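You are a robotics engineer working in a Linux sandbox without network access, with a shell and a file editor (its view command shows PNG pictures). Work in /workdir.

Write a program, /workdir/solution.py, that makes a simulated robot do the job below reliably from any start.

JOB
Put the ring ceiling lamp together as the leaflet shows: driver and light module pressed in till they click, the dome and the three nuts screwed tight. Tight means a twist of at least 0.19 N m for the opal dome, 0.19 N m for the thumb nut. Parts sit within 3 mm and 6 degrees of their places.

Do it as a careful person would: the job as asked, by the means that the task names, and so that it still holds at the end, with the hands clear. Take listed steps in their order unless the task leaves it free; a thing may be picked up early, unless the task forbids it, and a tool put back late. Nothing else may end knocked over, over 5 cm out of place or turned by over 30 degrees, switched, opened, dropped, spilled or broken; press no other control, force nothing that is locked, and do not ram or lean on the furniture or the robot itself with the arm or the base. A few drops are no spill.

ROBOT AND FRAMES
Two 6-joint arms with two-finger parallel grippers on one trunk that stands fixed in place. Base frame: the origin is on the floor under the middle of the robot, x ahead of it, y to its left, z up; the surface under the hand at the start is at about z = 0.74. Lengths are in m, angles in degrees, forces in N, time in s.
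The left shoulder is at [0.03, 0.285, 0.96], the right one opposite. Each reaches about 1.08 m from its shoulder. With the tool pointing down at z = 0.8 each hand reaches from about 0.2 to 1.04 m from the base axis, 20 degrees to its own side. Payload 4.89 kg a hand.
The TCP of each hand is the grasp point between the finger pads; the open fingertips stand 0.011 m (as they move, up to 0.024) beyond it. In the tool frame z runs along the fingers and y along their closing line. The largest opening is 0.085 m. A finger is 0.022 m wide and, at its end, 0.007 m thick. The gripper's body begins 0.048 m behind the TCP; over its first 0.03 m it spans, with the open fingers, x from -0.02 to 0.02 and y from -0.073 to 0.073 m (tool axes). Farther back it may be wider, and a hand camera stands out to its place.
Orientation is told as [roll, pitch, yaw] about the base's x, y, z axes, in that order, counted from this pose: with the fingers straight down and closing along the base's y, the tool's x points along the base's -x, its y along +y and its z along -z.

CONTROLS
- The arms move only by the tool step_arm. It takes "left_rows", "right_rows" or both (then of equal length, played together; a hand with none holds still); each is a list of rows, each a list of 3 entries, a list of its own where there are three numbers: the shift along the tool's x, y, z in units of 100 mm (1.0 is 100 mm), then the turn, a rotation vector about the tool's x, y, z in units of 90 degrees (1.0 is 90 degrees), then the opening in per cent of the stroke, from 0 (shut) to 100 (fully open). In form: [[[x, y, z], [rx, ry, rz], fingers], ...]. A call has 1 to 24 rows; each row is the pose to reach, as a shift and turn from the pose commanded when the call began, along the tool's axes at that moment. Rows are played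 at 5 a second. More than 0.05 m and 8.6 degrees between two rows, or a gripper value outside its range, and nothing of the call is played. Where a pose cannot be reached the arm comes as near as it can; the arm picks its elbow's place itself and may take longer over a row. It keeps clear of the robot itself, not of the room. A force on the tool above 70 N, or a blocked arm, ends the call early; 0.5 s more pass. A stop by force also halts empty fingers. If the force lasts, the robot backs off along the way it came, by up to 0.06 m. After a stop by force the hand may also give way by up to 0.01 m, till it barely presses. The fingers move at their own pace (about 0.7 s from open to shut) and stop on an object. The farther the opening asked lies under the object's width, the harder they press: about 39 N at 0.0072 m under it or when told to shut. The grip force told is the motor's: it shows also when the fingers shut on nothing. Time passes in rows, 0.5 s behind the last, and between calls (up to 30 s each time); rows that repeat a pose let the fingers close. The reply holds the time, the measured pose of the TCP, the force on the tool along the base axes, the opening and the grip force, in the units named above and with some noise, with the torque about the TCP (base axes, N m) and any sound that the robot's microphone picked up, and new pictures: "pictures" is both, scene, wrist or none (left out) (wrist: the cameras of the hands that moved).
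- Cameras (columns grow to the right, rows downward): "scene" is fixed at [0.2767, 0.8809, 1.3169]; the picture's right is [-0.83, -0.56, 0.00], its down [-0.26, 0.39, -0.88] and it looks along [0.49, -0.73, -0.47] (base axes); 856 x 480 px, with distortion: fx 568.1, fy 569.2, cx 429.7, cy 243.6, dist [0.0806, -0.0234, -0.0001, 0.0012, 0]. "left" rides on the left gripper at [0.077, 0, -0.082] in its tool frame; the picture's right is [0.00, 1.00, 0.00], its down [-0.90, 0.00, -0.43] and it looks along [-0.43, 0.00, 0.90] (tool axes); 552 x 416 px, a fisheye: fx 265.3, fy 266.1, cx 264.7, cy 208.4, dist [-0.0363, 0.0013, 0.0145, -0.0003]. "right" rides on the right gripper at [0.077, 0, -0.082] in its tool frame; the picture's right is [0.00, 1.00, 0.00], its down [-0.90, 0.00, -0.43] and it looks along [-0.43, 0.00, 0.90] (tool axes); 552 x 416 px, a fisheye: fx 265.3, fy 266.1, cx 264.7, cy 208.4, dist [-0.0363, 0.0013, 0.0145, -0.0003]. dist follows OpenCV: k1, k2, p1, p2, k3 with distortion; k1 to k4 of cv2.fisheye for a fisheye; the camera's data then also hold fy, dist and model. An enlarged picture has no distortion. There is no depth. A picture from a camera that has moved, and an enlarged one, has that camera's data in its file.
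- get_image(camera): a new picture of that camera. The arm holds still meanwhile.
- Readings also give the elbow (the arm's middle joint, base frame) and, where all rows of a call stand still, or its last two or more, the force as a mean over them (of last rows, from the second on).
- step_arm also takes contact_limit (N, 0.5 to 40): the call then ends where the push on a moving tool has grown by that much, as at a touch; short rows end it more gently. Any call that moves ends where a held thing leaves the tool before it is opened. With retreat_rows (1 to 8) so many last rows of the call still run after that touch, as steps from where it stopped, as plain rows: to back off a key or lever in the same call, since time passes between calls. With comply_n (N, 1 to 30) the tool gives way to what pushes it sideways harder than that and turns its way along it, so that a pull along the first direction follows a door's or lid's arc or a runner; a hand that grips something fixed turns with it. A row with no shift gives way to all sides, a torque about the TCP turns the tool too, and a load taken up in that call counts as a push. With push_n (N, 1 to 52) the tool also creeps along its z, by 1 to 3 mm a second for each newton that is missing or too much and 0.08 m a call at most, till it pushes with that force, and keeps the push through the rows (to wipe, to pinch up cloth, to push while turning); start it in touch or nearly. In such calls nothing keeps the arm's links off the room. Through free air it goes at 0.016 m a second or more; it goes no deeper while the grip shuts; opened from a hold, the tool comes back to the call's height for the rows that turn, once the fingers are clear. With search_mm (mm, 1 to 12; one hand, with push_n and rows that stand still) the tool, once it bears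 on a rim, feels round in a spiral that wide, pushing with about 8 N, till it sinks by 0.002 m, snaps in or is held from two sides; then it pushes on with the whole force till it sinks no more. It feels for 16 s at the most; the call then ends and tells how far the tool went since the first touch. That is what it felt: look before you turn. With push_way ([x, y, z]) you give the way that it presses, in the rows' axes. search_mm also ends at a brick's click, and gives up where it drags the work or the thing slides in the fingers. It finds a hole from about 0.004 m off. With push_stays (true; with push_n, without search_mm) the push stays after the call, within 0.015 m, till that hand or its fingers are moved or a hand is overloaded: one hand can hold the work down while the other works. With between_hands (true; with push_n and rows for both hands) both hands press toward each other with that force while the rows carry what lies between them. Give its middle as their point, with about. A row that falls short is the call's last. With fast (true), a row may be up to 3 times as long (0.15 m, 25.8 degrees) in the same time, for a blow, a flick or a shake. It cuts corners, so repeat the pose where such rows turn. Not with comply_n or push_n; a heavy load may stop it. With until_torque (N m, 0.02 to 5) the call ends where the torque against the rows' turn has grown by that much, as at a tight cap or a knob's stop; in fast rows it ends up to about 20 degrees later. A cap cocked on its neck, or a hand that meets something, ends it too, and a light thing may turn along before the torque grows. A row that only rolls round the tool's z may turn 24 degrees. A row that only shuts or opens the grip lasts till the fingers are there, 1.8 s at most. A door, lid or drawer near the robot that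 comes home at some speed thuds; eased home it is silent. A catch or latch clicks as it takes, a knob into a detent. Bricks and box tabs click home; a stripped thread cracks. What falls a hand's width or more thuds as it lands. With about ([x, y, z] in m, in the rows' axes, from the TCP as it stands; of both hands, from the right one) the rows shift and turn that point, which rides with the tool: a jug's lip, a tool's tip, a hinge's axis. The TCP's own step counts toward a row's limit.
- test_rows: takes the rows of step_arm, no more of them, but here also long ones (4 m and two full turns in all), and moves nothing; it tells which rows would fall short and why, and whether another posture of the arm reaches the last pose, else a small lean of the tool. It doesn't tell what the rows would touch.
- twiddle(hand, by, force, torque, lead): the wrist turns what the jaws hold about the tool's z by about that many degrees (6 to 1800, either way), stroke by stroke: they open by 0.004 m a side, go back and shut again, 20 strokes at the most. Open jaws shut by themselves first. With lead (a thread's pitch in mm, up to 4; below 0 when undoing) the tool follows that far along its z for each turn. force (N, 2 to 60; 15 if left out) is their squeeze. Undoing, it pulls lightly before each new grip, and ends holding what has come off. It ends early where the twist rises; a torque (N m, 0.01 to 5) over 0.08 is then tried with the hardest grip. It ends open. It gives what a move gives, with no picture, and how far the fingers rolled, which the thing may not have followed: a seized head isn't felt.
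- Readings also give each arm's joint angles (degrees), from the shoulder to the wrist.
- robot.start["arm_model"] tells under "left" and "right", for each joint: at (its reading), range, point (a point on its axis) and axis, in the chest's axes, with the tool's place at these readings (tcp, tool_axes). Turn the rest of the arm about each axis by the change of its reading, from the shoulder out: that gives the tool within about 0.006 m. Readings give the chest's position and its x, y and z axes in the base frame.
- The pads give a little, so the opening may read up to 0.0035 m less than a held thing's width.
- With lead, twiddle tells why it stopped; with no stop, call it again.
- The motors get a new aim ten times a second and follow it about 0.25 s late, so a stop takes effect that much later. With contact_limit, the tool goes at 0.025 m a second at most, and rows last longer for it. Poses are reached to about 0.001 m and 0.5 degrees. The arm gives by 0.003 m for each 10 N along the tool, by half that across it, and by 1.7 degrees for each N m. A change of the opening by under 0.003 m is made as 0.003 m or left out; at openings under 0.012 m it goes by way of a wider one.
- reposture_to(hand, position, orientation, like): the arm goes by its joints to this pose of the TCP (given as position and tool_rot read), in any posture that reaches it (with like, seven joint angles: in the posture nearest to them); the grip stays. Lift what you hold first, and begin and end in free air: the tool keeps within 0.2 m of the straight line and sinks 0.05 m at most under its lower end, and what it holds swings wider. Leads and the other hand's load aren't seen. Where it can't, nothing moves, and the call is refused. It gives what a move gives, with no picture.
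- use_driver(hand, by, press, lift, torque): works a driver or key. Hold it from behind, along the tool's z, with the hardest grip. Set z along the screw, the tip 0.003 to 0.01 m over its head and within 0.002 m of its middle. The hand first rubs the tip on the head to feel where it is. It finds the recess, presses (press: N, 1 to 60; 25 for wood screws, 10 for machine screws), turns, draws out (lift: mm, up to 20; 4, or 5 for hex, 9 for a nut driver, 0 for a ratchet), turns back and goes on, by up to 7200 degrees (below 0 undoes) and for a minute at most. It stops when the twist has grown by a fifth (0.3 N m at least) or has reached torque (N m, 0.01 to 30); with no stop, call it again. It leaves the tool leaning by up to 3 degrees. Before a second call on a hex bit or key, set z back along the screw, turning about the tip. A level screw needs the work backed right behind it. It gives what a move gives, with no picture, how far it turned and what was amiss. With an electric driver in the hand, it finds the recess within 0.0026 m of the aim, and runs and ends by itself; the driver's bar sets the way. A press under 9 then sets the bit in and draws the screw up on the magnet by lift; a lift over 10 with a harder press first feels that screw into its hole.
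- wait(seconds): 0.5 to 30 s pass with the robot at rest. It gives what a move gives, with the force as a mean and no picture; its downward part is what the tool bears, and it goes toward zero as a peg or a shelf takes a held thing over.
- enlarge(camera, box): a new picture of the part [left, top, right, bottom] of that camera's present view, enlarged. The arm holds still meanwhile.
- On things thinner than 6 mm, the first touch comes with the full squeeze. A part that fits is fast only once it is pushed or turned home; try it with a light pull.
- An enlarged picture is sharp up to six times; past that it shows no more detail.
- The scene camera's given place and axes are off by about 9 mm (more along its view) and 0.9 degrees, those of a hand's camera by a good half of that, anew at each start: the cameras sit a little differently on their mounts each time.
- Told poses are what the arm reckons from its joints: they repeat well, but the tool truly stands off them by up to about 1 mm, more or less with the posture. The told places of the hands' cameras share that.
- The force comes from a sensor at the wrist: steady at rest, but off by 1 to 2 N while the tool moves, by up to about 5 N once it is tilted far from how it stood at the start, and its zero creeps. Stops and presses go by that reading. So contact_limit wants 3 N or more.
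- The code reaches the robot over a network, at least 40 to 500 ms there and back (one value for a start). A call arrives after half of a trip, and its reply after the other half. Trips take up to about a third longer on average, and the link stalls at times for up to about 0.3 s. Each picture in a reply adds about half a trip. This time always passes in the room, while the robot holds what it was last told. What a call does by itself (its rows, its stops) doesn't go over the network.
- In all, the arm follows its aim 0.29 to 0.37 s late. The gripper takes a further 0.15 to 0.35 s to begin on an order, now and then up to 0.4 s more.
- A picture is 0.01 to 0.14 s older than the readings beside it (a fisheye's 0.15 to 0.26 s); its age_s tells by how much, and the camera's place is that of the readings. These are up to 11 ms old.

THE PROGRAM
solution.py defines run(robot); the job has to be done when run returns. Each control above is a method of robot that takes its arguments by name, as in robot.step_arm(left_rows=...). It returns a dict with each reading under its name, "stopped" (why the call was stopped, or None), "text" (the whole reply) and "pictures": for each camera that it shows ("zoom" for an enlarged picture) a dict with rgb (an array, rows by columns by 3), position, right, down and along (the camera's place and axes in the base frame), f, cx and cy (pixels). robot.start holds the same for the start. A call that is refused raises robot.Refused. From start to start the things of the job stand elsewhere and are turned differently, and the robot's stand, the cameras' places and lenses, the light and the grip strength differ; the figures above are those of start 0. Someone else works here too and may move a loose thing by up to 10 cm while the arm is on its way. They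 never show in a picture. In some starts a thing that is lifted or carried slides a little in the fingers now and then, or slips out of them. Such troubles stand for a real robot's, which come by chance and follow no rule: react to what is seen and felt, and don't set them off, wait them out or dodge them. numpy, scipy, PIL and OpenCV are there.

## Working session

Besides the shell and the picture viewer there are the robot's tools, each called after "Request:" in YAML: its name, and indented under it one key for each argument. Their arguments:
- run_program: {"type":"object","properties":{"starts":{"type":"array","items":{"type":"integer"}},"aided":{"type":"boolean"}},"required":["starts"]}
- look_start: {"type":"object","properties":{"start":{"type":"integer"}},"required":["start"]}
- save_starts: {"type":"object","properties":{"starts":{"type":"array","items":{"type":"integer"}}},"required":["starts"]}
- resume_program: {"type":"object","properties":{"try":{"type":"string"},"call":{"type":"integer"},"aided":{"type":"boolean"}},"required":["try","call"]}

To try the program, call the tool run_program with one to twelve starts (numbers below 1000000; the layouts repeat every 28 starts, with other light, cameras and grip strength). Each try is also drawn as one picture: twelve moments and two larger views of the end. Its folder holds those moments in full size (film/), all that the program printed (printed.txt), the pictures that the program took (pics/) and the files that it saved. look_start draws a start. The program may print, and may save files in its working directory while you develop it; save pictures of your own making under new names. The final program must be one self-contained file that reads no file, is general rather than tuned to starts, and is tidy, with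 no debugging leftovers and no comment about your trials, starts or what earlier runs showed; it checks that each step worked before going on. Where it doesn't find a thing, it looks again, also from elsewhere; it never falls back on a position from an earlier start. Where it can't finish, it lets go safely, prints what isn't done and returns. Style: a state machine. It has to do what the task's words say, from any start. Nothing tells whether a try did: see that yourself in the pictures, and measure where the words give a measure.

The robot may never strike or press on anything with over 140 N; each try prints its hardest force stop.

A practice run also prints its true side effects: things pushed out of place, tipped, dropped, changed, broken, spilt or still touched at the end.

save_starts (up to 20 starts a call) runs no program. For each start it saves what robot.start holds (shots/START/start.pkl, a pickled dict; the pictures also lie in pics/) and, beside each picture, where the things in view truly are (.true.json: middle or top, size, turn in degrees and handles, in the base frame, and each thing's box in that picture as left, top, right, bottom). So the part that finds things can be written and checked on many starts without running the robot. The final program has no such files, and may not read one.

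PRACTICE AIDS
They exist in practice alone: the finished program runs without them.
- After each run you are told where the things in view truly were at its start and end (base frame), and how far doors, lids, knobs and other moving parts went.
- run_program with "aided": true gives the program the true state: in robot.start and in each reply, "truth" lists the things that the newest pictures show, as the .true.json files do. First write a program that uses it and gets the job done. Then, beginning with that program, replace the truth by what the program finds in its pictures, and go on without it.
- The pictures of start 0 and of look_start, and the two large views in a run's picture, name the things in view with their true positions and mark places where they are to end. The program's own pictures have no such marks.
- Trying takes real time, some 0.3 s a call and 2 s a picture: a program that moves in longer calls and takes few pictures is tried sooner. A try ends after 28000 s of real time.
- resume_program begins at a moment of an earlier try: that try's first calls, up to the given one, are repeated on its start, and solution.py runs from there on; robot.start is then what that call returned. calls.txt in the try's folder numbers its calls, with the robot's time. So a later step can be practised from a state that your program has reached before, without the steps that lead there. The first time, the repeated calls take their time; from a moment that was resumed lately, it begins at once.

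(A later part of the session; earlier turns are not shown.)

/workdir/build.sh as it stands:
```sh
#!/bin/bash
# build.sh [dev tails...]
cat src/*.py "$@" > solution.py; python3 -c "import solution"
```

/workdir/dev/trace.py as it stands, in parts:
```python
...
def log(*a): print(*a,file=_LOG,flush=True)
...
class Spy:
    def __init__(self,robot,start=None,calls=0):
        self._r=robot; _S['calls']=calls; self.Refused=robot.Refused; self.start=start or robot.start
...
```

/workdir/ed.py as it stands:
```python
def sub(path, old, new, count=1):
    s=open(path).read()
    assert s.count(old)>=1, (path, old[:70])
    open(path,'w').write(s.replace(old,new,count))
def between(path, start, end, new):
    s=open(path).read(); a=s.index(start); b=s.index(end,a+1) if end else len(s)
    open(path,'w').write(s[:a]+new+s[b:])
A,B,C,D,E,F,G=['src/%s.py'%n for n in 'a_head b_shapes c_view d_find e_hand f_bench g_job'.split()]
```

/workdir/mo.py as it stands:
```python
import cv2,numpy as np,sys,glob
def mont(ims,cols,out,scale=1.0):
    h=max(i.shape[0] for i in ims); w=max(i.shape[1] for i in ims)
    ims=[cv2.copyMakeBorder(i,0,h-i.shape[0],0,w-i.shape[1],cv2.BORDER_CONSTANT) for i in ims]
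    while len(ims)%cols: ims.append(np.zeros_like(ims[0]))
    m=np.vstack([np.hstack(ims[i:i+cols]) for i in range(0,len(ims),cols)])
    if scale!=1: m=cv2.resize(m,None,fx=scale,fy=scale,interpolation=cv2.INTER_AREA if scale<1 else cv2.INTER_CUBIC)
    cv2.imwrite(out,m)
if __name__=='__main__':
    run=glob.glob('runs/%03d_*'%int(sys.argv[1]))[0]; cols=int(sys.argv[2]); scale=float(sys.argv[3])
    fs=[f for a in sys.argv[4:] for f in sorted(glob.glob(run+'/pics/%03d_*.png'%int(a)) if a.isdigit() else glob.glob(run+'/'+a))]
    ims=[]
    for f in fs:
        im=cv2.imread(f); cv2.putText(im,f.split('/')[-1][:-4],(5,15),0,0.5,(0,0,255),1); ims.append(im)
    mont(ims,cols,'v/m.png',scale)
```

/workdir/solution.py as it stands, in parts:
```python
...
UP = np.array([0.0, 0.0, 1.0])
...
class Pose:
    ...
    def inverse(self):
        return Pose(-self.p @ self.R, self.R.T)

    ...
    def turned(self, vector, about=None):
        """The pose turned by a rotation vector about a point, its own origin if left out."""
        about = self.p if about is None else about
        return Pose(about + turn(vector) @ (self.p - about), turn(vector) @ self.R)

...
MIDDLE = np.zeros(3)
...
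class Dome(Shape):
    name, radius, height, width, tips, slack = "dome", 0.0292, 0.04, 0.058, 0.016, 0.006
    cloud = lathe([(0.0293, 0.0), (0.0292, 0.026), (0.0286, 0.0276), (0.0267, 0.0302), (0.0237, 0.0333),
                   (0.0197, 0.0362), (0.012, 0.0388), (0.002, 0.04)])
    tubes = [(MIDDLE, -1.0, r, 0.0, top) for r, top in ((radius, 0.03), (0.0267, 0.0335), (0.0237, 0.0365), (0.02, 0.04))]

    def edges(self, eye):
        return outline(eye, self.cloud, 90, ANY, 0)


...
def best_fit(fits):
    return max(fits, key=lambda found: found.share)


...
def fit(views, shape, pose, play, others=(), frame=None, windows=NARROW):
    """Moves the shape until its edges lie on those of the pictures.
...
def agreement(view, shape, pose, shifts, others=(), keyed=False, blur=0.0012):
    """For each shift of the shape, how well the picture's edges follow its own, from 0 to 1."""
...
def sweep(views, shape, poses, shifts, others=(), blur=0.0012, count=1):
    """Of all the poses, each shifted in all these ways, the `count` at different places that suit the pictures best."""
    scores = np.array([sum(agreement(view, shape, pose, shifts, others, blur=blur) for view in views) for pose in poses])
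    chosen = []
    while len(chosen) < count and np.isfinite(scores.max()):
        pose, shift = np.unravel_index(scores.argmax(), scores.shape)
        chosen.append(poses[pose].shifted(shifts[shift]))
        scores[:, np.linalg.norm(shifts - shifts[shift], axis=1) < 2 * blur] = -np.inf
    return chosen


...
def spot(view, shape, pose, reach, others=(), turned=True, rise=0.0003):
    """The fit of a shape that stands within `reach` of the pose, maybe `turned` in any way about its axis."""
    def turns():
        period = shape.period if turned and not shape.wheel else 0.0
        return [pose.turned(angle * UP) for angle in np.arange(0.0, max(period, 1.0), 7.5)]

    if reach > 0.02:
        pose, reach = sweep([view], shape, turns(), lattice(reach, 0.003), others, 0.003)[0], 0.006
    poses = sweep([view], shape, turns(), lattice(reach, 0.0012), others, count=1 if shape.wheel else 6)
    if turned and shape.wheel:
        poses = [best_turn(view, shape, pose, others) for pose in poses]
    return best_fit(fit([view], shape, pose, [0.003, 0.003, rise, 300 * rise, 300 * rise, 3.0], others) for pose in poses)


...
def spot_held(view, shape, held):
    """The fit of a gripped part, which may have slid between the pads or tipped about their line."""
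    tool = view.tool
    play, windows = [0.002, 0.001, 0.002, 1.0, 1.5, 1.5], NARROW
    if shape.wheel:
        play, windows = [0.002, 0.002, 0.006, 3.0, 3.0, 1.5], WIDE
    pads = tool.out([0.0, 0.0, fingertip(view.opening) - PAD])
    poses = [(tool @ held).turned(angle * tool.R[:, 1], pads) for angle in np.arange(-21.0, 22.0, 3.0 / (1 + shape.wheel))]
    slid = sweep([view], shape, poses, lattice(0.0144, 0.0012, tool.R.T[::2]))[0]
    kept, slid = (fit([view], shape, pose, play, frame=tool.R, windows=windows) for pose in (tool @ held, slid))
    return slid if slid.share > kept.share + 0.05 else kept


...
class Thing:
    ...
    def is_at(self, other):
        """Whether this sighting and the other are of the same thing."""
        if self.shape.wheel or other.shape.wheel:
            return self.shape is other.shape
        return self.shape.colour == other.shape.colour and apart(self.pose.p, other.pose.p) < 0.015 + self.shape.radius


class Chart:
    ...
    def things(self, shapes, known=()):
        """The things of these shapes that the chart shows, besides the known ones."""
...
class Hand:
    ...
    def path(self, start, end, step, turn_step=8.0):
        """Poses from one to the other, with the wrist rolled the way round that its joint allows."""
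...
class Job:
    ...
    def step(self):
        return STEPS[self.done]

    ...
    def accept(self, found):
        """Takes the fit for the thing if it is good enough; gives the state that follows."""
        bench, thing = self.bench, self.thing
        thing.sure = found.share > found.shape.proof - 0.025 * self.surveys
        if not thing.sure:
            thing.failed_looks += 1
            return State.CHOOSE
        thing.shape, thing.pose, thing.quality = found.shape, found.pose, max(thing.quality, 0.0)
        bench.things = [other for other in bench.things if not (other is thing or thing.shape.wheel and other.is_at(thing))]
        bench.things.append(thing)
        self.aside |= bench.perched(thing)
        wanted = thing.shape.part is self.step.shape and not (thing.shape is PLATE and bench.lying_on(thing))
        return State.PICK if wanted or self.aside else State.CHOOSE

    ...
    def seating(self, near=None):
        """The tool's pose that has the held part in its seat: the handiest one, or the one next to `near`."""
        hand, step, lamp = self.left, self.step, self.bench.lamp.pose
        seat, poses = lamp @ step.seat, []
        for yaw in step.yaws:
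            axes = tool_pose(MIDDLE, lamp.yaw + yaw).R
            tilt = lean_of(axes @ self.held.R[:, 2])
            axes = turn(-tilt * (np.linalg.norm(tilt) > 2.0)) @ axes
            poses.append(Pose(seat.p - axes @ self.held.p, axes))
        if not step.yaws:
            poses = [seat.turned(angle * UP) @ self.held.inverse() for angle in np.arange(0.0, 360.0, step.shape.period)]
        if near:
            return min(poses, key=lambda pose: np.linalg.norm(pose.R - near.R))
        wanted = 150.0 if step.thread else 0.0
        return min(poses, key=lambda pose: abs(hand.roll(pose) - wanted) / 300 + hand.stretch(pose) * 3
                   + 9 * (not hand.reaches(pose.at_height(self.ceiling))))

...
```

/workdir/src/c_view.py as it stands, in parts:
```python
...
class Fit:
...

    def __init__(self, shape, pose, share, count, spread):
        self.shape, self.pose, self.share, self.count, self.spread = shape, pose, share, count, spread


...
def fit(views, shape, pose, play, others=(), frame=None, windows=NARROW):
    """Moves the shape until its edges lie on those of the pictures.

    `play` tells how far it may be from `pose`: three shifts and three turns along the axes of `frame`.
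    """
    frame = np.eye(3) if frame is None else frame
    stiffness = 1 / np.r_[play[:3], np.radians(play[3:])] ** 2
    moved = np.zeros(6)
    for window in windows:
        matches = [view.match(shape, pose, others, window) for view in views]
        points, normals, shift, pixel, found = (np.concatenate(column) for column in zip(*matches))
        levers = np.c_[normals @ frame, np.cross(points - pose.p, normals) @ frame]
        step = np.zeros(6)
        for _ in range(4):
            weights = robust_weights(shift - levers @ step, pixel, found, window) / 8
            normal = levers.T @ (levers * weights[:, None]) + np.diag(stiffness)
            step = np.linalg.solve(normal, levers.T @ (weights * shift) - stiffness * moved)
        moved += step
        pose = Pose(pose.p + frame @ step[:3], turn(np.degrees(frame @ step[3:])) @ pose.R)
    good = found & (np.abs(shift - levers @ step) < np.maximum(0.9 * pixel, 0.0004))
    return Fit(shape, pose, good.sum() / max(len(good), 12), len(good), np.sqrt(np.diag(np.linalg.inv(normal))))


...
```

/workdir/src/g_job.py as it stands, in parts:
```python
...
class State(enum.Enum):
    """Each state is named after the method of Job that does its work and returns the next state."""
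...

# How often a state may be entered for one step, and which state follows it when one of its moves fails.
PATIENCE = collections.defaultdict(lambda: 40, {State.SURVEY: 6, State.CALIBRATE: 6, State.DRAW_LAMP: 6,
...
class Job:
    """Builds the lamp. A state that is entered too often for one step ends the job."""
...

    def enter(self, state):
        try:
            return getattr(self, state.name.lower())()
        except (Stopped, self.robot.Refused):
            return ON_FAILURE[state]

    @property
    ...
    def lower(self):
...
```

```bash
cd /workdir; cat src/d_find.py src/e_hand.py; awk 'length>120{print FILENAME": "FNR": "length}' src/*.py; python3 -m pyflakes --version
```

```text
# ---------------------------------------------------------------------------------------------
# Finding things on the table
# ---------------------------------------------------------------------------------------------

CELL = 0.0025
GRID = np.dstack(np.meshgrid(np.arange(0.2, 1.3, CELL), np.arange(-0.8, 0.9, CELL), [0.0], indexing="ij"))


def cells_of(points):
    """The grid's (column, row) of these points, as OpenCV draws them."""
    return ((np.asarray(points)[..., :2] - GRID[0, 0, :2]) / CELL)[..., ::-1]


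def hull_mask(points):
    hull = cv2.convexHull(np.round(16 * cells_of(points)).astype(np.int32))
    return cv2.fillConvexPoly(np.zeros(GRID.shape[:2], np.uint8), hull, 1, shift=4) > 0


def ring_mean(mask, inner, outer):
    """For each cell, the mask's mean over a ring around it."""
    line_up = np.arange(-int(outer / CELL), int(outer / CELL) + 1) * CELL
    radius = np.hypot(line_up[:, None], line_up)
    kernel = ((radius >= inner) & (radius <= outer)).astype(np.float32)
    return cv2.filter2D(mask.astype(np.float32), -1, kernel / kernel.sum(), borderType=cv2.BORDER_CONSTANT)


class Thing:
    """A part on the table. Its shape and turn are a guess until a close look has made them `sure`."""

    def __init__(self, shape, pose, quality, sure=False):
        self.shape, self.pose, self.quality, self.sure = shape, pose, quality, sure
        self.failed_looks = 0

    def __iter__(self):
        return iter((self.shape, self.pose))

    def may_be(self, shape):
        if self.sure or self.shape.wheel or shape.wheel:
            return self.shape.part is shape
        return self.shape.colour == shape.colour

    def is_at(self, other):
        """Whether this sighting and the other are of the same thing."""
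        if self.shape.wheel or other.shape.wheel:
            return self.shape is other.shape
        return self.shape.colour == other.shape.colour and apart(self.pose.p, other.pose.p) < 0.015 + self.shape.radius


class Chart:
    """A picture as a map of the table: which cells are in sight, and which dark, brass, white or bare."""

    def __init__(self, view, table):
        self.view, self.table, self.level = view, table, table + 0.012
        coarse = np.dstack(np.meshgrid(np.arange(1.5, view.size[0], 4), np.arange(1.5, view.size[1], 4)))
        clear = view.shows(view.on_level(coarse, self.level).reshape(-1, 3)).reshape(coarse.shape[:2])
        clear = cv2.resize(ndimage.binary_erosion(clear).astype(np.float32), tuple(view.size.tolist()))
        logs = np.log(cv2.GaussianBlur(view.rgb, (0, 0), 0.9) + 8)
        grey, hue = logs.mean(2), logs[..., :2].mean(2) - logs[..., 2]
        grey -= np.percentile(grey[clear > 0.5], 70)
        hue -= np.percentile(hue[(clear > 0.5) & (np.abs(grey) < 0.25)], 62)
        pixels = view.project(GRID + self.level * UP).astype(np.float32)
        clear, grey, hue = (cv2.remap(image, pixels, None, cv2.INTER_LINEAR) for image in (clear, grey, hue))
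        self.seen = clear > 0.5
        self.brass = self.seen & (hue > 0.3)
        self.dark = self.seen & (grey < -0.62) & ~self.brass
        plain = self.seen & ~self.dark & ~self.brass & (hue > -0.032)
        grey -= ring_mean(grey * plain, 0.0, 0.06) / np.maximum(ring_mean(plain, 0.0, 0.06), 0.05)
        self.bare = plain & (grey < 0.17)
        self.white = self.seen & ~(self.dark | self.brass | self.bare)
        self.open = ndimage.binary_opening(self.bare, iterations=3)
        wide = ndimage.binary_erosion(self.bare, iterations=6)
        self.top = hull_mask(GRID[wide]) if wide.any() else wide

    def cast(self, points, z=None):
        """The points as the camera sees them against the level z, which is the chart's own if left out."""
        eye = self.view.camera.p
        return eye + (points - eye) * ((z or self.level) - eye[2]) / (points[..., 2:] - eye[2])

    def shadow(self, shape, pose, count=None):
        """The cells that the thing's tubes cover."""
        mask = np.zeros(GRID.shape[:2], bool)
        for centre, inner, outer, low, high in shape.tubes[:count]:
            ends = [self.cast(pose.out(centre + lathe([(inner, z)], 24))) for z in (low, high)]
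            hole = hull_mask(ends[0]) & hull_mask(ends[1]) if inner > 0.03 else False
            body = hull_mask(self.cast(pose.out(centre + lathe([(outer, low), (outer, high)], 24))))
            mask |= body & np.logical_not(hole)
        return mask

    def lacks(self, thing):
        """Whether the table is plainly bare where the thing should be."""
        radius = thing.shape.radius - 0.006 if thing.shape.wheel else 0.004
        cells = cells_of(self.cast(thing.pose.out(lathe([(radius, thing.shape.face)], 24))))
        filled = ndimage.binary_dilation(~self.bare, iterations=3 if thing.sure else 7)
        return np.mean(ndimage.map_coordinates(~filled, cells.T[::-1], order=0)) > 0.4

    def wheel(self, shape, free):
        """The canopy, the plate or a ring, if the free cells show it."""
        eye = self.view.camera.p
        radius = shape.radius * (eye[2] - self.level) / (eye[2] - self.table - shape.face)

        def share(mask, inner, outer):
            return ring_mean(mask & free, inner, outer) / np.maximum(ring_mean(self.seen & free, inner, outer), 0.6)

        rim = share(~self.bare & self.seen, radius - 0.009, radius - 0.003)
        around = share(self.bare, radius + 0.016, radius + 0.024)
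        if shape is PLATE:
            inside = np.minimum(share(self.dark, 0.045, 0.075), 3 * share(self.brass, 0.0, 0.035))
        elif shape is CANOPY:
            inside = share(~self.bare & self.seen, 0.0, 0.075) - 8 * share(self.brass, 0.0, 0.05)
        else:
            inside = share(self.bare, radius - 0.05, radius - 0.03) + 0.25
        dark = share(self.dark, radius - 0.012, radius)
        score = np.minimum(np.minimum(rim, inside), np.minimum(around + 0.3, dark + 0.45)) + 0.3 * (rim + around + dark)
        if np.max(score * self.top) < 1.35:
            return []
        best = np.unravel_index(np.argmax(score * self.top), score.shape)
        place = self.cast(GRID[best] + self.level * UP, self.table + shape.face) - shape.face * UP
        return [Thing(shape, Pose(place), score[best] - np.linalg.norm(place - eye))]

    def blobs(self, shapes, free):
        """The small things among the free cells, each with the shape whose outline suits it best."""
        sheet = ring_mean(ring_mean(self.open, 0.0, 0.042) < 0.02, 0.0, 0.046) > 1e-4
        free = free & self.top
        spotted = self.brass & (ring_mean(self.white, 0.0, 0.02) > 0.3)
        white = ndimage.binary_fill_holes(ndimage.binary_closing((self.white | spotted) & free, iterations=2))
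        white = ndimage.binary_opening(white, iterations=3) & free
        joined = ndimage.binary_dilation(white & sheet, iterations=2)
        white &= ~sheet
        things = []
        for colour, mask in ((GREY, white), (BRASS, self.brass & free & ~white)):
            labels, count = ndimage.label(mask)
            for label in range(1, count + 1):
                blob = labels == label
                if not (0.0006, 0.00015)[colour] < blob.sum() * CELL ** 2 < 0.008:
                    continue
                border = ndimage.binary_dilation(blob, iterations=5) & ~ndimage.binary_dilation(blob, iterations=2)
                if self.bare[border].mean() > 0.5 and self.open[border].mean() > 0.25:
                    guesses = [self.outline(shape, angle, blob) for shape in shapes if shape.colour == colour
                               for angle in (range(0, 180, 15) if shape is DRIVER else [0])]
                    for thing in sorted(guesses, key=lambda guess: guess.quality)[-1:]:
                        thing.quality -= 0.5 * joined[blob].any()
                        things.append(thing)
        return things

    def outline(self, shape, angle, blob):
        """The shape put where the blob is; its quality tells how well the two cover each other."""
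        middle = GRID[blob].mean(0)
        pose = Pose(middle + self.table * UP, spin(angle))
        for _ in range(2):
            mask = hull_mask(self.cast(pose.out(shape.cloud)))
            pose = pose.shifted(middle - GRID[mask].mean(0)) if mask.any() else pose
        mask = hull_mask(self.cast(pose.out(shape.cloud)))
        spotted = shape.colour == GREY and self.brass[blob].any()
        cover = np.sum(mask & blob) / np.sum(mask | blob) - 2.5 * np.sum(blob & ~mask) / np.sum(blob)
        cover -= 0.3 * (spotted != (shape is MODULE))
        return Thing(shape, pose, cover - np.linalg.norm(pose.p - self.view.camera.p))

    def strays(self, shape, lamp):
        """What lies loose in the lamp and has this shape's colour; the chart's table is the lamp's floor."""
        inside = np.linalg.norm((GRID - lamp.pose.p)[..., :2], axis=2) < CANOPY.radius
        inside[inside] = self.view.shows(GRID[inside] + self.level * UP, [lamp])
        labels, count = ndimage.label(ring_mean(inside & (self.white, self.brass)[shape.colour], 0.0, 0.008) > 0.5)
        return [Thing(shape, Pose(GRID[labels == label + 1].mean(0) + self.table * UP), 0.0) for label in range(count)]

    def things(self, shapes, known=()):
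        """The things of these shapes that the chart shows, besides the known ones."""
        free = np.ones(GRID.shape[:2], bool)
        for shape, pose in known:
            free &= ~ndimage.binary_dilation(self.shadow(shape, pose), iterations=2)
        wheels = [thing for shape in shapes if shape.wheel for thing in self.wheel(shape, free)]
        for shape, pose in wheels:
            free &= ~ndimage.binary_dilation(self.shadow(shape, pose, 1), iterations=3)
        return wheels + self.blobs([shape for shape in shapes if not shape.wheel], free)

# ---------------------------------------------------------------------------------------------
# A hand
# ---------------------------------------------------------------------------------------------

STROKE = 0.085      # the fingers' largest opening
ROLL = 162.0        # how far the wrist may roll either way


def tool_pose(p, yaw, lean=(0.0, 0.0, 0.0)):
    """The tool's pose with the fingers down, turned by `yaw` and then leant by a rotation vector."""
    return Pose(p, turn(lean) @ spin(yaw) @ DOWN)


@functools.lru_cache
def gripper_points(opening):
    """Points on the gripper's skin in the tool frame, and how much room to spare each one needs."""
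    points, spare = [], []
    for index, (low, high) in enumerate(gripper_boxes(opening)):
        step, room = (0.005, 0.0) if index < 12 else (0.012, 0.006)
        box = np.array(list(itertools.product(*(np.linspace(a, b, int((b - a) / step) + 2) for a, b in zip(low, high)))))
        points.append(box[np.any((box == low) | (box == high), 1)])
        spare.append(np.full(len(points[-1]), room))
    return np.vstack(points), np.concatenate(spare)


class Stopped(Exception):
    """A move through free air ended early."""


class Hand:
    """One arm with its gripper and camera."""

    def __init__(self, robot, name):
        self.robot, self.name = robot, name
        self.side = 1 if name == "left" else -1
        self.shoulder = np.add(robot.start["chest position"], robot.start["arm_model"][name]["point"][0])
        self.mount = Pose(CAMERA_AT, CAMERA_AXES)
        self.calibrated = False
        self.parked = False
        self.reply = robot.start
        self.aim = self.pose
        self.asked = STROKE
        self.resting = True

    def reading(self, what):
        return np.array(self.reply[self.name + "_" + what])

    @property
    def pose(self):
        angles = Rotation.from_euler("xyz", self.reading("tool_rot"), degrees=True)
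        return Pose(self.reading("position"), angles.as_matrix() @ DOWN)

    @property
    def opening(self):
        return float(self.reading("opening"))

    def posture(self, pose):
        """The arm's bearing at this pose of the tool, and its joints from the hand to the forearm's end."""
        last = pose.p - 0.242 * pose.R[:, 2] - self.shoulder
        out = bearing(last) + self.side * np.degrees(np.arcsin(0.127 / max(np.hypot(*last[:2]), 0.13)))
        middle = last - 0.1 * unit(np.cross(pose.R[:, 2], heading(out + 90)))
        return out, np.array([last, middle, (middle @ heading(out)) * heading(out) + middle[2] * UP])

    def stretch(self, pose):
        """The distance from the shoulder to the forearm's end."""
        return float(np.linalg.norm(self.posture(pose)[1][2]))

    def roll(self, pose):
        """How far the wrist is rolled from its middle at this pose."""
        last, middle, _ = self.posture(pose)[1]
        return bearing((middle - last) @ pose.R)

    def yaw(self, pose):
        """The tool's yaw at this pose, counted on past a half turn where the wrist's roll takes it there."""
        about = self.posture(pose)[0] + self.roll(pose)
        return about + wrap(Pose(R=pose.R @ DOWN).yaw - about)

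    def reaches(self, pose, stretch=0.806):
        return 0.3 < self.stretch(pose) < stretch and abs(self.roll(pose)) < ROLL

    def effort(self, pose):
        """A measure of how far the wrist has to roll for this pose and how far the arm has to stretch."""
        return abs(self.roll(pose) - self.roll(self.pose)) / 180 + 3 * self.stretch(pose)

    def body(self, pose, opening):
        """Points of the gripper and the wrist at this pose, and the room that each one needs."""
        skin, joints = gripper_points(opening), self.posture(pose)[1]
        joints = np.vstack([joints, np.outer([0.9, 0.8, 0.7], joints[2])]) + self.shoulder
        return np.vstack([pose.out(skin[0]), joints]), np.r_[skin[1], np.full(len(joints), 0.065)]

    def facing(self, point, lean, aside=0.0):
        """The tool at this point with its camera on the robot's side, or turned `aside`, and leaning outward."""
        out = bearing(point - self.shoulder)
        return tool_pose(point, out + aside, -lean * heading(out + 90))

    def viewpoint(self, point, height, aside=0.0, least_lean=0, ahead=0.015):
        """A pose within reach from which the camera looks down on the point, the TCP this high above it."""
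        for lean in range(least_lean, 61, 5):
            pose = self.facing(point, lean, aside)
            pose = pose.shifted(-pose.R @ [ahead, 0.0, height / np.cos(np.radians(lean))])
            pose = pose.at_height(point[2] + height)
            if self.reaches(pose, 0.8):
                break
        return pose

    def path(self, start, end, step, turn_step=8.0):
        """Poses from one to the other, with the wrist rolled the way round that its joint allows."""
        leans = [lean_of(-pose.R[:, 2]) for pose in (start, end)]
        yaws = [self.yaw(pose) for pose in (start, end)]
        angle = abs(yaws[1] - yaws[0]) + np.linalg.norm(leans[1] - leans[0])
        count = int(np.ceil(max(np.linalg.norm(end.p - start.p) / step, angle / turn_step, 1)))
        return [tool_pose(*(a + (b - a) * t for a, b in ((start.p, end.p), yaws, leans)))
                for t in np.arange(1, count + 1) / count]

    def play(self, poses, **options):
        """Moves through the poses; tells whether all of them were played."""
        self.resting = self.parked = False
        for first in range(0, len(poses), 20):
            chunk = poses[first:first + 20]
            rows = [[(10 * self.aim.into(pose.p)).tolist(), (turn_of(self.aim.R.T @ pose.R) / 90).tolist(),
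                     100 * self.asked / STROKE] for pose in chunk]
            self.reply = self.robot.step_arm(**{self.name + "_rows": rows}, **options)
            self.aim = chunk[-1].at_height(self.pose.p[2]) if "push_n" in options else chunk[-1]
            if self.reply["stopped"]:
                self.aim = self.pose
                return False
        return True

    def go(self, *targets, step=0.04, **options):
        """Moves along straight lines, easing in and out."""
        poses, start = [], self.aim
        for target in targets:
            poses += self.path(start, target, step)
            start = target
        if np.linalg.norm(poses[0].p - self.aim.p) > 0.012:
            poses = self.path(self.aim, poses[0], step / 2, 90.0) + poses[1:]
            before = poses[-2] if len(poses) > 1 else self.aim
            poses = poses[:-1] + self.path(before, poses[-1], step / 3, 90.0)
        done = self.play(poses, **options)
        if done and self.strays(0.0012, 0.7) and np.linalg.norm(self.reading("force")) < 8:
            self.rest()
            if self.strays(0.0012, 0.7):
                self.aim = self.pose
        return done

    def move(self, *targets, step=0.04):
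        if not self.go(*targets, step=step):
            raise Stopped

    def strays(self, distance, angle, target=None):
        target = target or self.aim
        return (np.linalg.norm(self.pose.p - target.p) > distance
                or np.linalg.norm(turn_of(target.R @ self.pose.R.T)) > angle)

    def corrected(self, target):
        """The aim that takes the tool from where it truly stands to the target."""
        return Pose(self.aim.p + target.p - self.pose.p, target.R @ self.pose.R.T @ self.aim.R)

    def settle(self, target):
        """Brings the tool as near to the target as the joints' friction lets it come."""
        for _ in range(3):
            if apart(self.pose.p, target.p) < 0.0003 and not self.strays(0.001, 0.4, target):
                break
            self.play(self.path(self.aim, self.corrected(target), 0.01))

    def fingers(self, opening):
        self.asked = float(np.clip(opening, 0.0, STROKE))
        self.play([self.aim] * 2)

    @property
    def laden(self):
        return self.asked == 0 and self.opening > 0.005

    def holds(self, width):
        return self.laden and -0.0045 < self.opening - width < 0.004

    def rest(self):
        self.reply = self.robot.wait(seconds=0.5)
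        self.resting = True

    def view(self, points=None):
        """A picture from the hand's camera: the whole of it, or enlarged around the points."""
        if not self.resting:
            self.rest()
        if points is None:
            picture = self.robot.get_image(camera=self.name)["pictures"][self.name]
        else:
            whole = View(self.robot.start["pictures"][self.name], MIDDLE, STROKE, self.mount)
            whole.camera = self.pose @ self.mount
            pixels = whole.project(points)
            low, high = np.clip([pixels.min(0), pixels.max(0)], 0, whole.size - 1)
            half = min(max(np.max(high - low) / 2, 45), 170)
            middle = np.clip((low + high) / 2, half, whole.size - 1 - half)
            box = np.round(np.r_[middle - half, middle + half]).astype(int).tolist()
            picture = self.robot.enlarge(camera=self.name, box=box)["pictures"]["zoom"]
        return View(picture, self.pose.p, self.opening, self.mount)

src/b_shapes.py: 241: 122
src/c_view.py: 211: 121
src/c_view.py: 240: 122
src/c_view.py: 290: 123
src/e_hand.py: 21: 121
src/g_job.py: 164: 124
src/g_job.py: 208: 121
python3.13: No module named pyflakes
```

```bash
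cd /workdir; cat > /tmp/p2.py <<'EOF'
import sys; sys.path.insert(0,'/workdir')
from ed import *
sub(B,'''    tubes = [(MIDDLE, -1.0, r, 0.0, top) for r, top in ((radius, 0.03), (0.0267, 0.0335), (0.0237, 0.0365), (0.02, 0.04))]
''','''    tubes = [(MIDDLE, -1.0, r, 0.0, top)
             for r, top in ((radius, 0.03), (0.0267, 0.0335), (0.0237, 0.0365), (0.02, 0.04))]
''')
sub(C,'''    scores = np.array([sum(agreement(view, shape, pose, shifts, others, blur=blur) for view in views) for pose in poses])
''','''    scores = np.array([sum(agreement(view, shape, pose, shifts, others, blur=blur) for view in views)
                       for pose in poses])
''')
sub(C,'''    return best_fit(fit([view], shape, pose, [0.003, 0.003, rise, 300 * rise, 300 * rise, 3.0], others) for pose in poses)
''','''    play = [0.003, 0.003, rise, 300 * rise, 300 * rise, 3.0]
    return best_fit(fit([view], shape, pose, play, others) for pose in poses)
''')
sub(C,'''    poses = [(tool @ held).turned(angle * tool.R[:, 1], pads) for angle in np.arange(-21.0, 22.0, 3.0 / (1 + shape.wheel))]
''','''    angles = np.arange(-21.0, 22.0, 1.5 if shape.wheel else 3.0)
    poses = [(tool @ held).turned(angle * tool.R[:, 1], pads) for angle in angles]
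''')
sub(E,'''        box = np.array(list(itertools.product(*(np.linspace(a, b, int((b - a) / step) + 2) for a, b in zip(low, high)))))
''','''        sides = [np.linspace(a, b, int((b - a) / step) + 2) for a, b in zip(low, high)]
        box = np.array(list(itertools.product(*sides)))
''')
sub(G,'''        bench.things = [other for other in bench.things if not (other is thing or thing.shape.wheel and other.is_at(thing))]
        bench.things.append(thing)
''','''        doubles = [other for other in bench.things if other is thing or thing.shape.wheel and other.is_at(thing)]
        bench.things = [other for other in bench.things if other not in doubles] + [thing]
''')
sub(G,'''            poses = [seat.turned(angle * UP) @ self.held.inverse() for angle in np.arange(0.0, 360.0, step.shape.period)]
''','''            angles = np.arange(0.0, 360.0, step.shape.period)
            poses = [seat.turned(angle * UP) @ self.held.inverse() for angle in angles]
''')
EOF
python3 /tmp/p2.py; ./build.sh; awk 'length>120{print FILENAME": "FNR": "length}' solution.py; cat > dev/unused.py <<'EOF'
import ast,re,collections
s=open('/workdir/solution.py').read(); t=ast.parse(s)
words=collections.Counter(re.findall(r'[A-Za-z_]\w*',re.sub(r'"""(.|\n)*?"""|#.*','',s)))
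defs=set()
for n in ast.walk(t):
    if isinstance(n,(ast.FunctionDef,ast.ClassDef)): defs.add(n.name)
    if isinstance(n,ast.Name) and isinstance(n.ctx,ast.Store): defs.add(n.id)
    if isinstance(n,ast.Attribute) and isinstance(n.ctx,ast.Store): defs.add(n.attr)
    if isinstance(n,ast.arg): defs.add(n.arg)
print('once',sorted(d for d in defs if words[d]<2))
loads={n.attr for n in ast.walk(t) if isinstance(n,ast.Attribute) and isinstance(n.ctx,ast.Load)}
print('attr never read',{n.attr for n in ast.walk(t) if isinstance(n,ast.Attribute) and isinstance(n.ctx,ast.Store)}-loads)
for f in ast.walk(t):
    if isinstance(f,ast.FunctionDef):
        st={n.id for n in ast.walk(f) if isinstance(n,ast.Name) and isinstance(n.ctx,ast.Store)}|{a.arg for a in f.args.args}
        ld={n.id for n in ast.walk(f) if isinstance(n,ast.Name) and isinstance(n.ctx,ast.Load)}
        if st-ld-{'_','self'}: print(f.name,st-ld-{'_','self'})
EOF
python3 dev/unused.py; cat dev/trace.py
```

```text
once ['__iter__', '__matmul__', 'align', 'choose', 'draw_lamp', 'finish', 'give_up', 'inspect', 'look', 'pick', 'press', 'put_down', 'recover', 'regrip', 'release', 'search', 'survey', 'tighten']
attr never read {'spread'}
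pinches {'final'}
edges {'eye'}
pinches {'final'}

# ---- development only: tracing, overlays, checkpoints ----
import pickle,json,os,time,traceback,zlib
_LOG=open('log.txt','w'); _S=dict(n=0,calls=0,clock=0,job=None,state='',views=[])
def log(*a): print(*a,file=_LOG,flush=True)
def P(pose): return '(%s l%s y%.1f)'%(' '.join('%.1f'%x for x in pose.p*1000),','.join('%.1f'%x for x in lean_of(pose.R[:,2]*np.sign(pose.R[2,2]))[:2]),(pose if pose.R[2,2]>0 else Pose(R=pose.R@DOWN)).yaw)
def F(f): return '%s %s sh %.2f n %d'%(f.shape.name,P(f.pose),f.share,f.count)
def draw(view,fits,others=()):
    im=view.rgb[:,:,::-1].astype(np.uint8).copy()
    for f in fits:
        p,n,s,px,ok=view.match(f.shape,f.pose,others,.0008)
        if len(p):
            for u,g in zip(view.project(p),ok&(np.abs(s)<np.maximum(.9*px,.0004))): cv2.circle(im,tuple((u*16).astype(int)),14,(0,255,0) if g else (0,0,255),-1,cv2.LINE_AA,4)
    return im
def _traced(fn,others_at):
    def g(view,shape,*a,**k):
        _S['depth']=_S.get('depth',0)+1
        try: f=fn(view,shape,*a,**k)
        finally: _S['depth']-=1
        if _S['depth']: _S.setdefault('inner',[]).append(f); return f
        if fn.__name__=='first_sight': log('     first',F(f[1])); _S['inner']=[]; return f
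        _S['n']+=1; inner=_S.pop('inner',[])
        others=a[others_at] if others_at is not None and len(a)>others_at else ()
        extra=' held '+P(view.tool.inverse()@f.pose) if fn.__name__=='spot_held' else ' next '+', '.join('%s %.2f'%(x.shape.name,x.share) for x in sorted(inner,key=lambda x:-x.share) if x is not f and x.share>.5) if inner else ''
        log('     f%03d pic%s %s %s%s'%(_S['n'],getattr(view,'call','?'),fn.__name__,F(f),extra))
        cv2.imwrite('f%03d.jpg'%_S['n'],draw(view,[f],others)); return f
    return g
class Spy:
    def __init__(self,robot,start=None,calls=0):
        self._r=robot; _S['calls']=calls; self.Refused=robot.Refused; self.start=start or robot.start
    def __getattr__(self,k):
        fn=getattr(self._r,k)
        def g(**kw):
            _S['calls']+=1
            try: r=fn(**kw)
            except self._r.Refused as e: log('     REFUSED',k,e); raise
            _S['clock']=r.get('clock',_S['clock'])
            if 'truth' in r: _S['truth']=r['truth']
            if k=='step_arm':
                h='left' if 'left_rows' in kw else 'right'; opts={a:b for a,b in kw.items() if not a.endswith('_rows')}; short=','.join('%s%s'%(a[:3],b) for a,b in opts.items())
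                heard=[l for l in r['text'].split('\n') if 'heard' in l]
                if r['stopped'] or heard or 'push_n' in opts or 'until_torque' in opts:
                    log('     c%d %s %s p%s F%s T%s w%.1f g%.0f %s %s'%(_S['calls'],h[0],short,(np.array(r[h+'_position'])*1000).round(1).tolist(),r[h+'_force'],r[h+'_torque'],r[h+'_opening']*1000,r[h+'_gripper_force'],(r['stopped'] or '').split(';')[0].replace('stopped in ','').replace(' (left hand)','').replace('the torque grew by the amount asked','TORQUE')[:150].replace('the commanded pose now lies on the row\'s line, as far along as the tool got','').replace('the force on the tool changed by as much as was asked','CONTACT'),heard or ''))
            return r
        return g
def _install():
    global spot,spot_held,calibrate,identify,first_sight
    identify=_traced(identify,2); first_sight=_traced(first_sight,None)
    spot=_traced(spot,2); spot_held=_traced(spot_held,None)
    global spot_askew
    sa=spot_askew
    def spot_askew(views,*a):
        f=sa(views,*a); log('     askew',F(f))
        for v in views[:1]: _S['n']+=1; cv2.imwrite('f%03d.jpg'%_S['n'],draw(v,[f]))
        return f
    cal=calibrate
    def calibrate(views,shape,pose,mount):
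        _S['depth']=1; m,f=cal(views,shape,pose,mount); _S['depth']=0; _S['inner']=[]; d=Pose(CAMERA_AT,CAMERA_AXES).inverse()@m
        log('     cal',(d.p*1000).round(1),turn_of(d.R).round(2),F(f))
        for v in views: _S['n']+=1; cv2.imwrite('f%03d.jpg'%_S['n'],draw(v,[f]))
        return m,f
    view=Hand.view
    def hview(self,points=None):
        v=view(self,points); v.call=_S['calls']
        _S['views'].append(dict(call=v.call,hand=self.name,state=_S['state'],focal=v.focal,centre=v.centre,fisheye=v.fisheye,tool=(v.tool.p,v.tool.R),camera=(v.camera.p,v.camera.R),opening=v.opening,truth=_S.get('truth')))
        return v
    Hand.view=hview
    fl=Job.find_lamp
    def find_lamp(self,view,reach,steps):
        p=fl(self,view,reach,steps); log('     lamp',p and P(p)); return p
    Job.find_lamp=find_lamp
    plan=Bench.plan
    def bplan(self,*a):
        g=plan(self,*a); log('     grasp',g and (g.hand.name,P(g.pose),g.width,g.final,'roll %.0f stretch %.3f'%(g.hand.roll(g.pose),g.hand.stretch(g.pose)))); return g
    Bench.plan=bplan
    enter=Job.enter
    def jenter(self,state):
        _S['state']=state.name; h=self.hand
        if state in(State.CHOOSE,State.INSPECT,State.ALIGN,State.RECOVER,State.LOOK) or (state is State.TURN and self.turned==0):
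            r=self.robot; self.robot=self.left.robot=self.right.robot=None
            try: _S.setdefault('cp',{})[_S['calls']]=zlib.compress(pickle.dumps((state.name,_freeze(self))),1)
            finally: self.robot=self.left.robot=self.right.robot=r
        log('c%d t%.0f cpu%.0f %s %s%s w%.1f'%(_S['calls'],_S['clock'],time.process_time()-_S['cpu'],state.name,STEPS[self.done].shape.name if self.done<len(STEPS) else '',' turned %.0f'%self.turned if self.turned else '',h.opening*1000)+(' [%s %s%s]'%(self.thing.shape.name,P(self.thing.pose),' aside'*self.aside) if state is State.LOOK else ''))
        nxt=enter(self,state); _S.setdefault('trail',[]).append((state.name,self.done))
        if state is State.SURVEY: log('     things',' '.join('%s(%.0f,%.0f q%.1f)'%(t.shape.name,*(t.pose.p[:2]*1000),t.quality) for t in self.bench.things))
        return nxt
    Job.enter=jenter
_SH=dict(CANOPY=CANOPY,DRIVER=DRIVER,PLATE=PLATE,MODULE=MODULE,DOME=DOME,SLEEVE=SLEEVE,NUT=NUT,SMALL_RING=SMALL_RING,LARGE_RING=LARGE_RING,**{t.name:t for t in TIPPED})
def _freeze(o,memo=None):
    memo={} if memo is None else memo
    if isinstance(o,Lamp): return ('@lamp',len(o.parts)-1)
    if isinstance(o,Shape): return ('@shape',[k for k,v in _SH.items() if v is o][0])
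    if isinstance(o,collections.Counter): return ('@visits',{k.name:v for k,v in o.items()})
    if isinstance(o,(Job,Hand,Bench,Thing,Grasp,Pose)):
        if id(o) in memo: return ('@ref',id(o))
        memo[id(o)]=1; return ('@obj',id(o),type(o).__name__,{k:_freeze(v,memo) for k,v in o.__dict__.items() if k not in('reply','robot')})
    if isinstance(o,list): return [_freeze(x,memo) for x in o]
    if isinstance(o,np.ndarray) and o.ndim==2 and o.shape[0]>100 and o.dtype!=bool: return o.astype(np.float16)
    return o
def _thaw(o,memo):
    if isinstance(o,tuple) and o and isinstance(o[0],str) and o[0][0]=='@':
        if o[0]=='@lamp': return Lamp(STEPS[:o[1]])
        if o[0]=='@shape': return _SH[o[1]]
        if o[0]=='@visits': return collections.Counter({State[k]:v for k,v in o[1].items() if k in State.__members__})
        if o[0]=='@ref': return memo[o[1]]
        x=memo[o[1]]=object.__new__(globals()[o[2]]); x.__dict__.update({k:_thaw(v,memo) for k,v in o[3].items()}); return x
    if isinstance(o,list): return [_thaw(x,memo) for x in o]
    if isinstance(o,np.ndarray) and o.dtype==np.float16: return o.astype(float)
    return o
def run(robot):
    _install(); _S['cpu']=time.process_time()
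    try:
        if robot.start['clock']>0:
            folder,call=min((l.split() for l in open('/workdir/resume.txt')),key=lambda l:abs(float(l[2])-robot.start['clock']) if len(l)>2 else 0)[:2]; call=int(call)
            start=dict(pickle.load(open('/workdir/runs/%s/start.pkl'%folder,'rb'))); start.update({k:v for k,v in robot.start.items() if k!='pictures'})
            pickle.dump(start,open('start.pkl','wb'))
            spy=Spy(robot,start,call); name,frozen=pickle.loads(zlib.decompress(pickle.load(open('/workdir/runs/%s/cp.pkl'%folder,'rb'))[call]))
            fresh=Job(spy); job=_thaw(frozen,{})
            for a,b in((job,fresh),(job.left,fresh.left),(job.right,fresh.right),(job.bench,fresh.bench)):
                for k,v in b.__dict__.items(): a.__dict__.setdefault(k,v)
            if 'hook' in globals(): name=hook(job,name) or name
            job.run(State[name])
        else:
            pickle.dump(dict(robot.start),open('start.pkl','wb'))
            job=Job(Spy(robot))
            if 'hook' in globals(): hook(job,'SURVEY')
            job.run()
        c=collections.Counter(s for s,_ in _S.get('trail',()))
        print('done %d t%.0f cpu%.0f'%(job.done,_S['clock'],time.process_time()-_S['cpu']),' '.join('%s%d'%(k[:6].lower(),v) for k,v in c.items() if k in('SURVEY','PICK','SET_DOWN','LOWER','RECOVER','DRAW_LAMP','PRESS','LOOK','CIRCLE')))
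    except Exception:
        log(traceback.format_exc()); print(traceback.format_exc()[-600:])
    finally:
        pickle.dump(_S.get('cp'),open('cp.pkl','wb')); pickle.dump(_S['views'],open('views.pkl','wb'))
```

```bash
cd /workdir; cat > /tmp/p3.py <<'EOF'
import sys; sys.path.insert(0,'/workdir')
from ed import *
sub(C,'''    def __init__(self, shape, pose, share, count, spread):
        self.shape, self.pose, self.share, self.count, self.spread = shape, pose, share, count, spread
''','''    def __init__(self, shape, pose, share, count):
        self.shape, self.pose, self.share, self.count = shape, pose, share, count
''')
sub(C,''', len(good), np.sqrt(np.diag(np.linalg.inv(normal))))''',''', len(good))''')
sub(G,'''    def enter(self, state):
        try:
            return getattr(self, state.name.lower())()
        except (Stopped, self.robot.Refused):
''','''    def enter(self, state):
        """A state fails when a move is stopped or refused, or when nothing can be made of a picture."""
        try:
            return getattr(self, state.name.lower())()
        except (Stopped, self.robot.Refused, ValueError, cv2.error):
''')
sub(G,'''and which state follows it when one of its moves fails.''','''and which state follows it when it fails.''')
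sub('/workdir/dev/trace.py','''    enter=Job.enter
''','''    def guard(fn):
        def g(self):
            try: return fn(self)
            except (ValueError,cv2.error): log('EXC',traceback.format_exc()); print('EXC',traceback.format_exc()[-300:]); raise
        return g
    for s in State:
        if s is not State.END: setattr(Job,s.name.lower(),guard(getattr(Job,s.name.lower())))
    enter=Job.enter
''')
EOF
python3 /tmp/p3.py; grep -n "spread" src/*.py dev/trace.py off.py | head; ./build.sh dev/trace.py; rm -f log.txt; python3 -c "import solution"; rm -f log.txt
```

```text
src/b_shapes.py:38:    spread = np.degrees(np.arccos(min(radius / max(apart(eye, centre), 1e-6), 1.0)))
src/b_shapes.py:41:        outward = heading(bearing(eye - centre) + side * spread)
```

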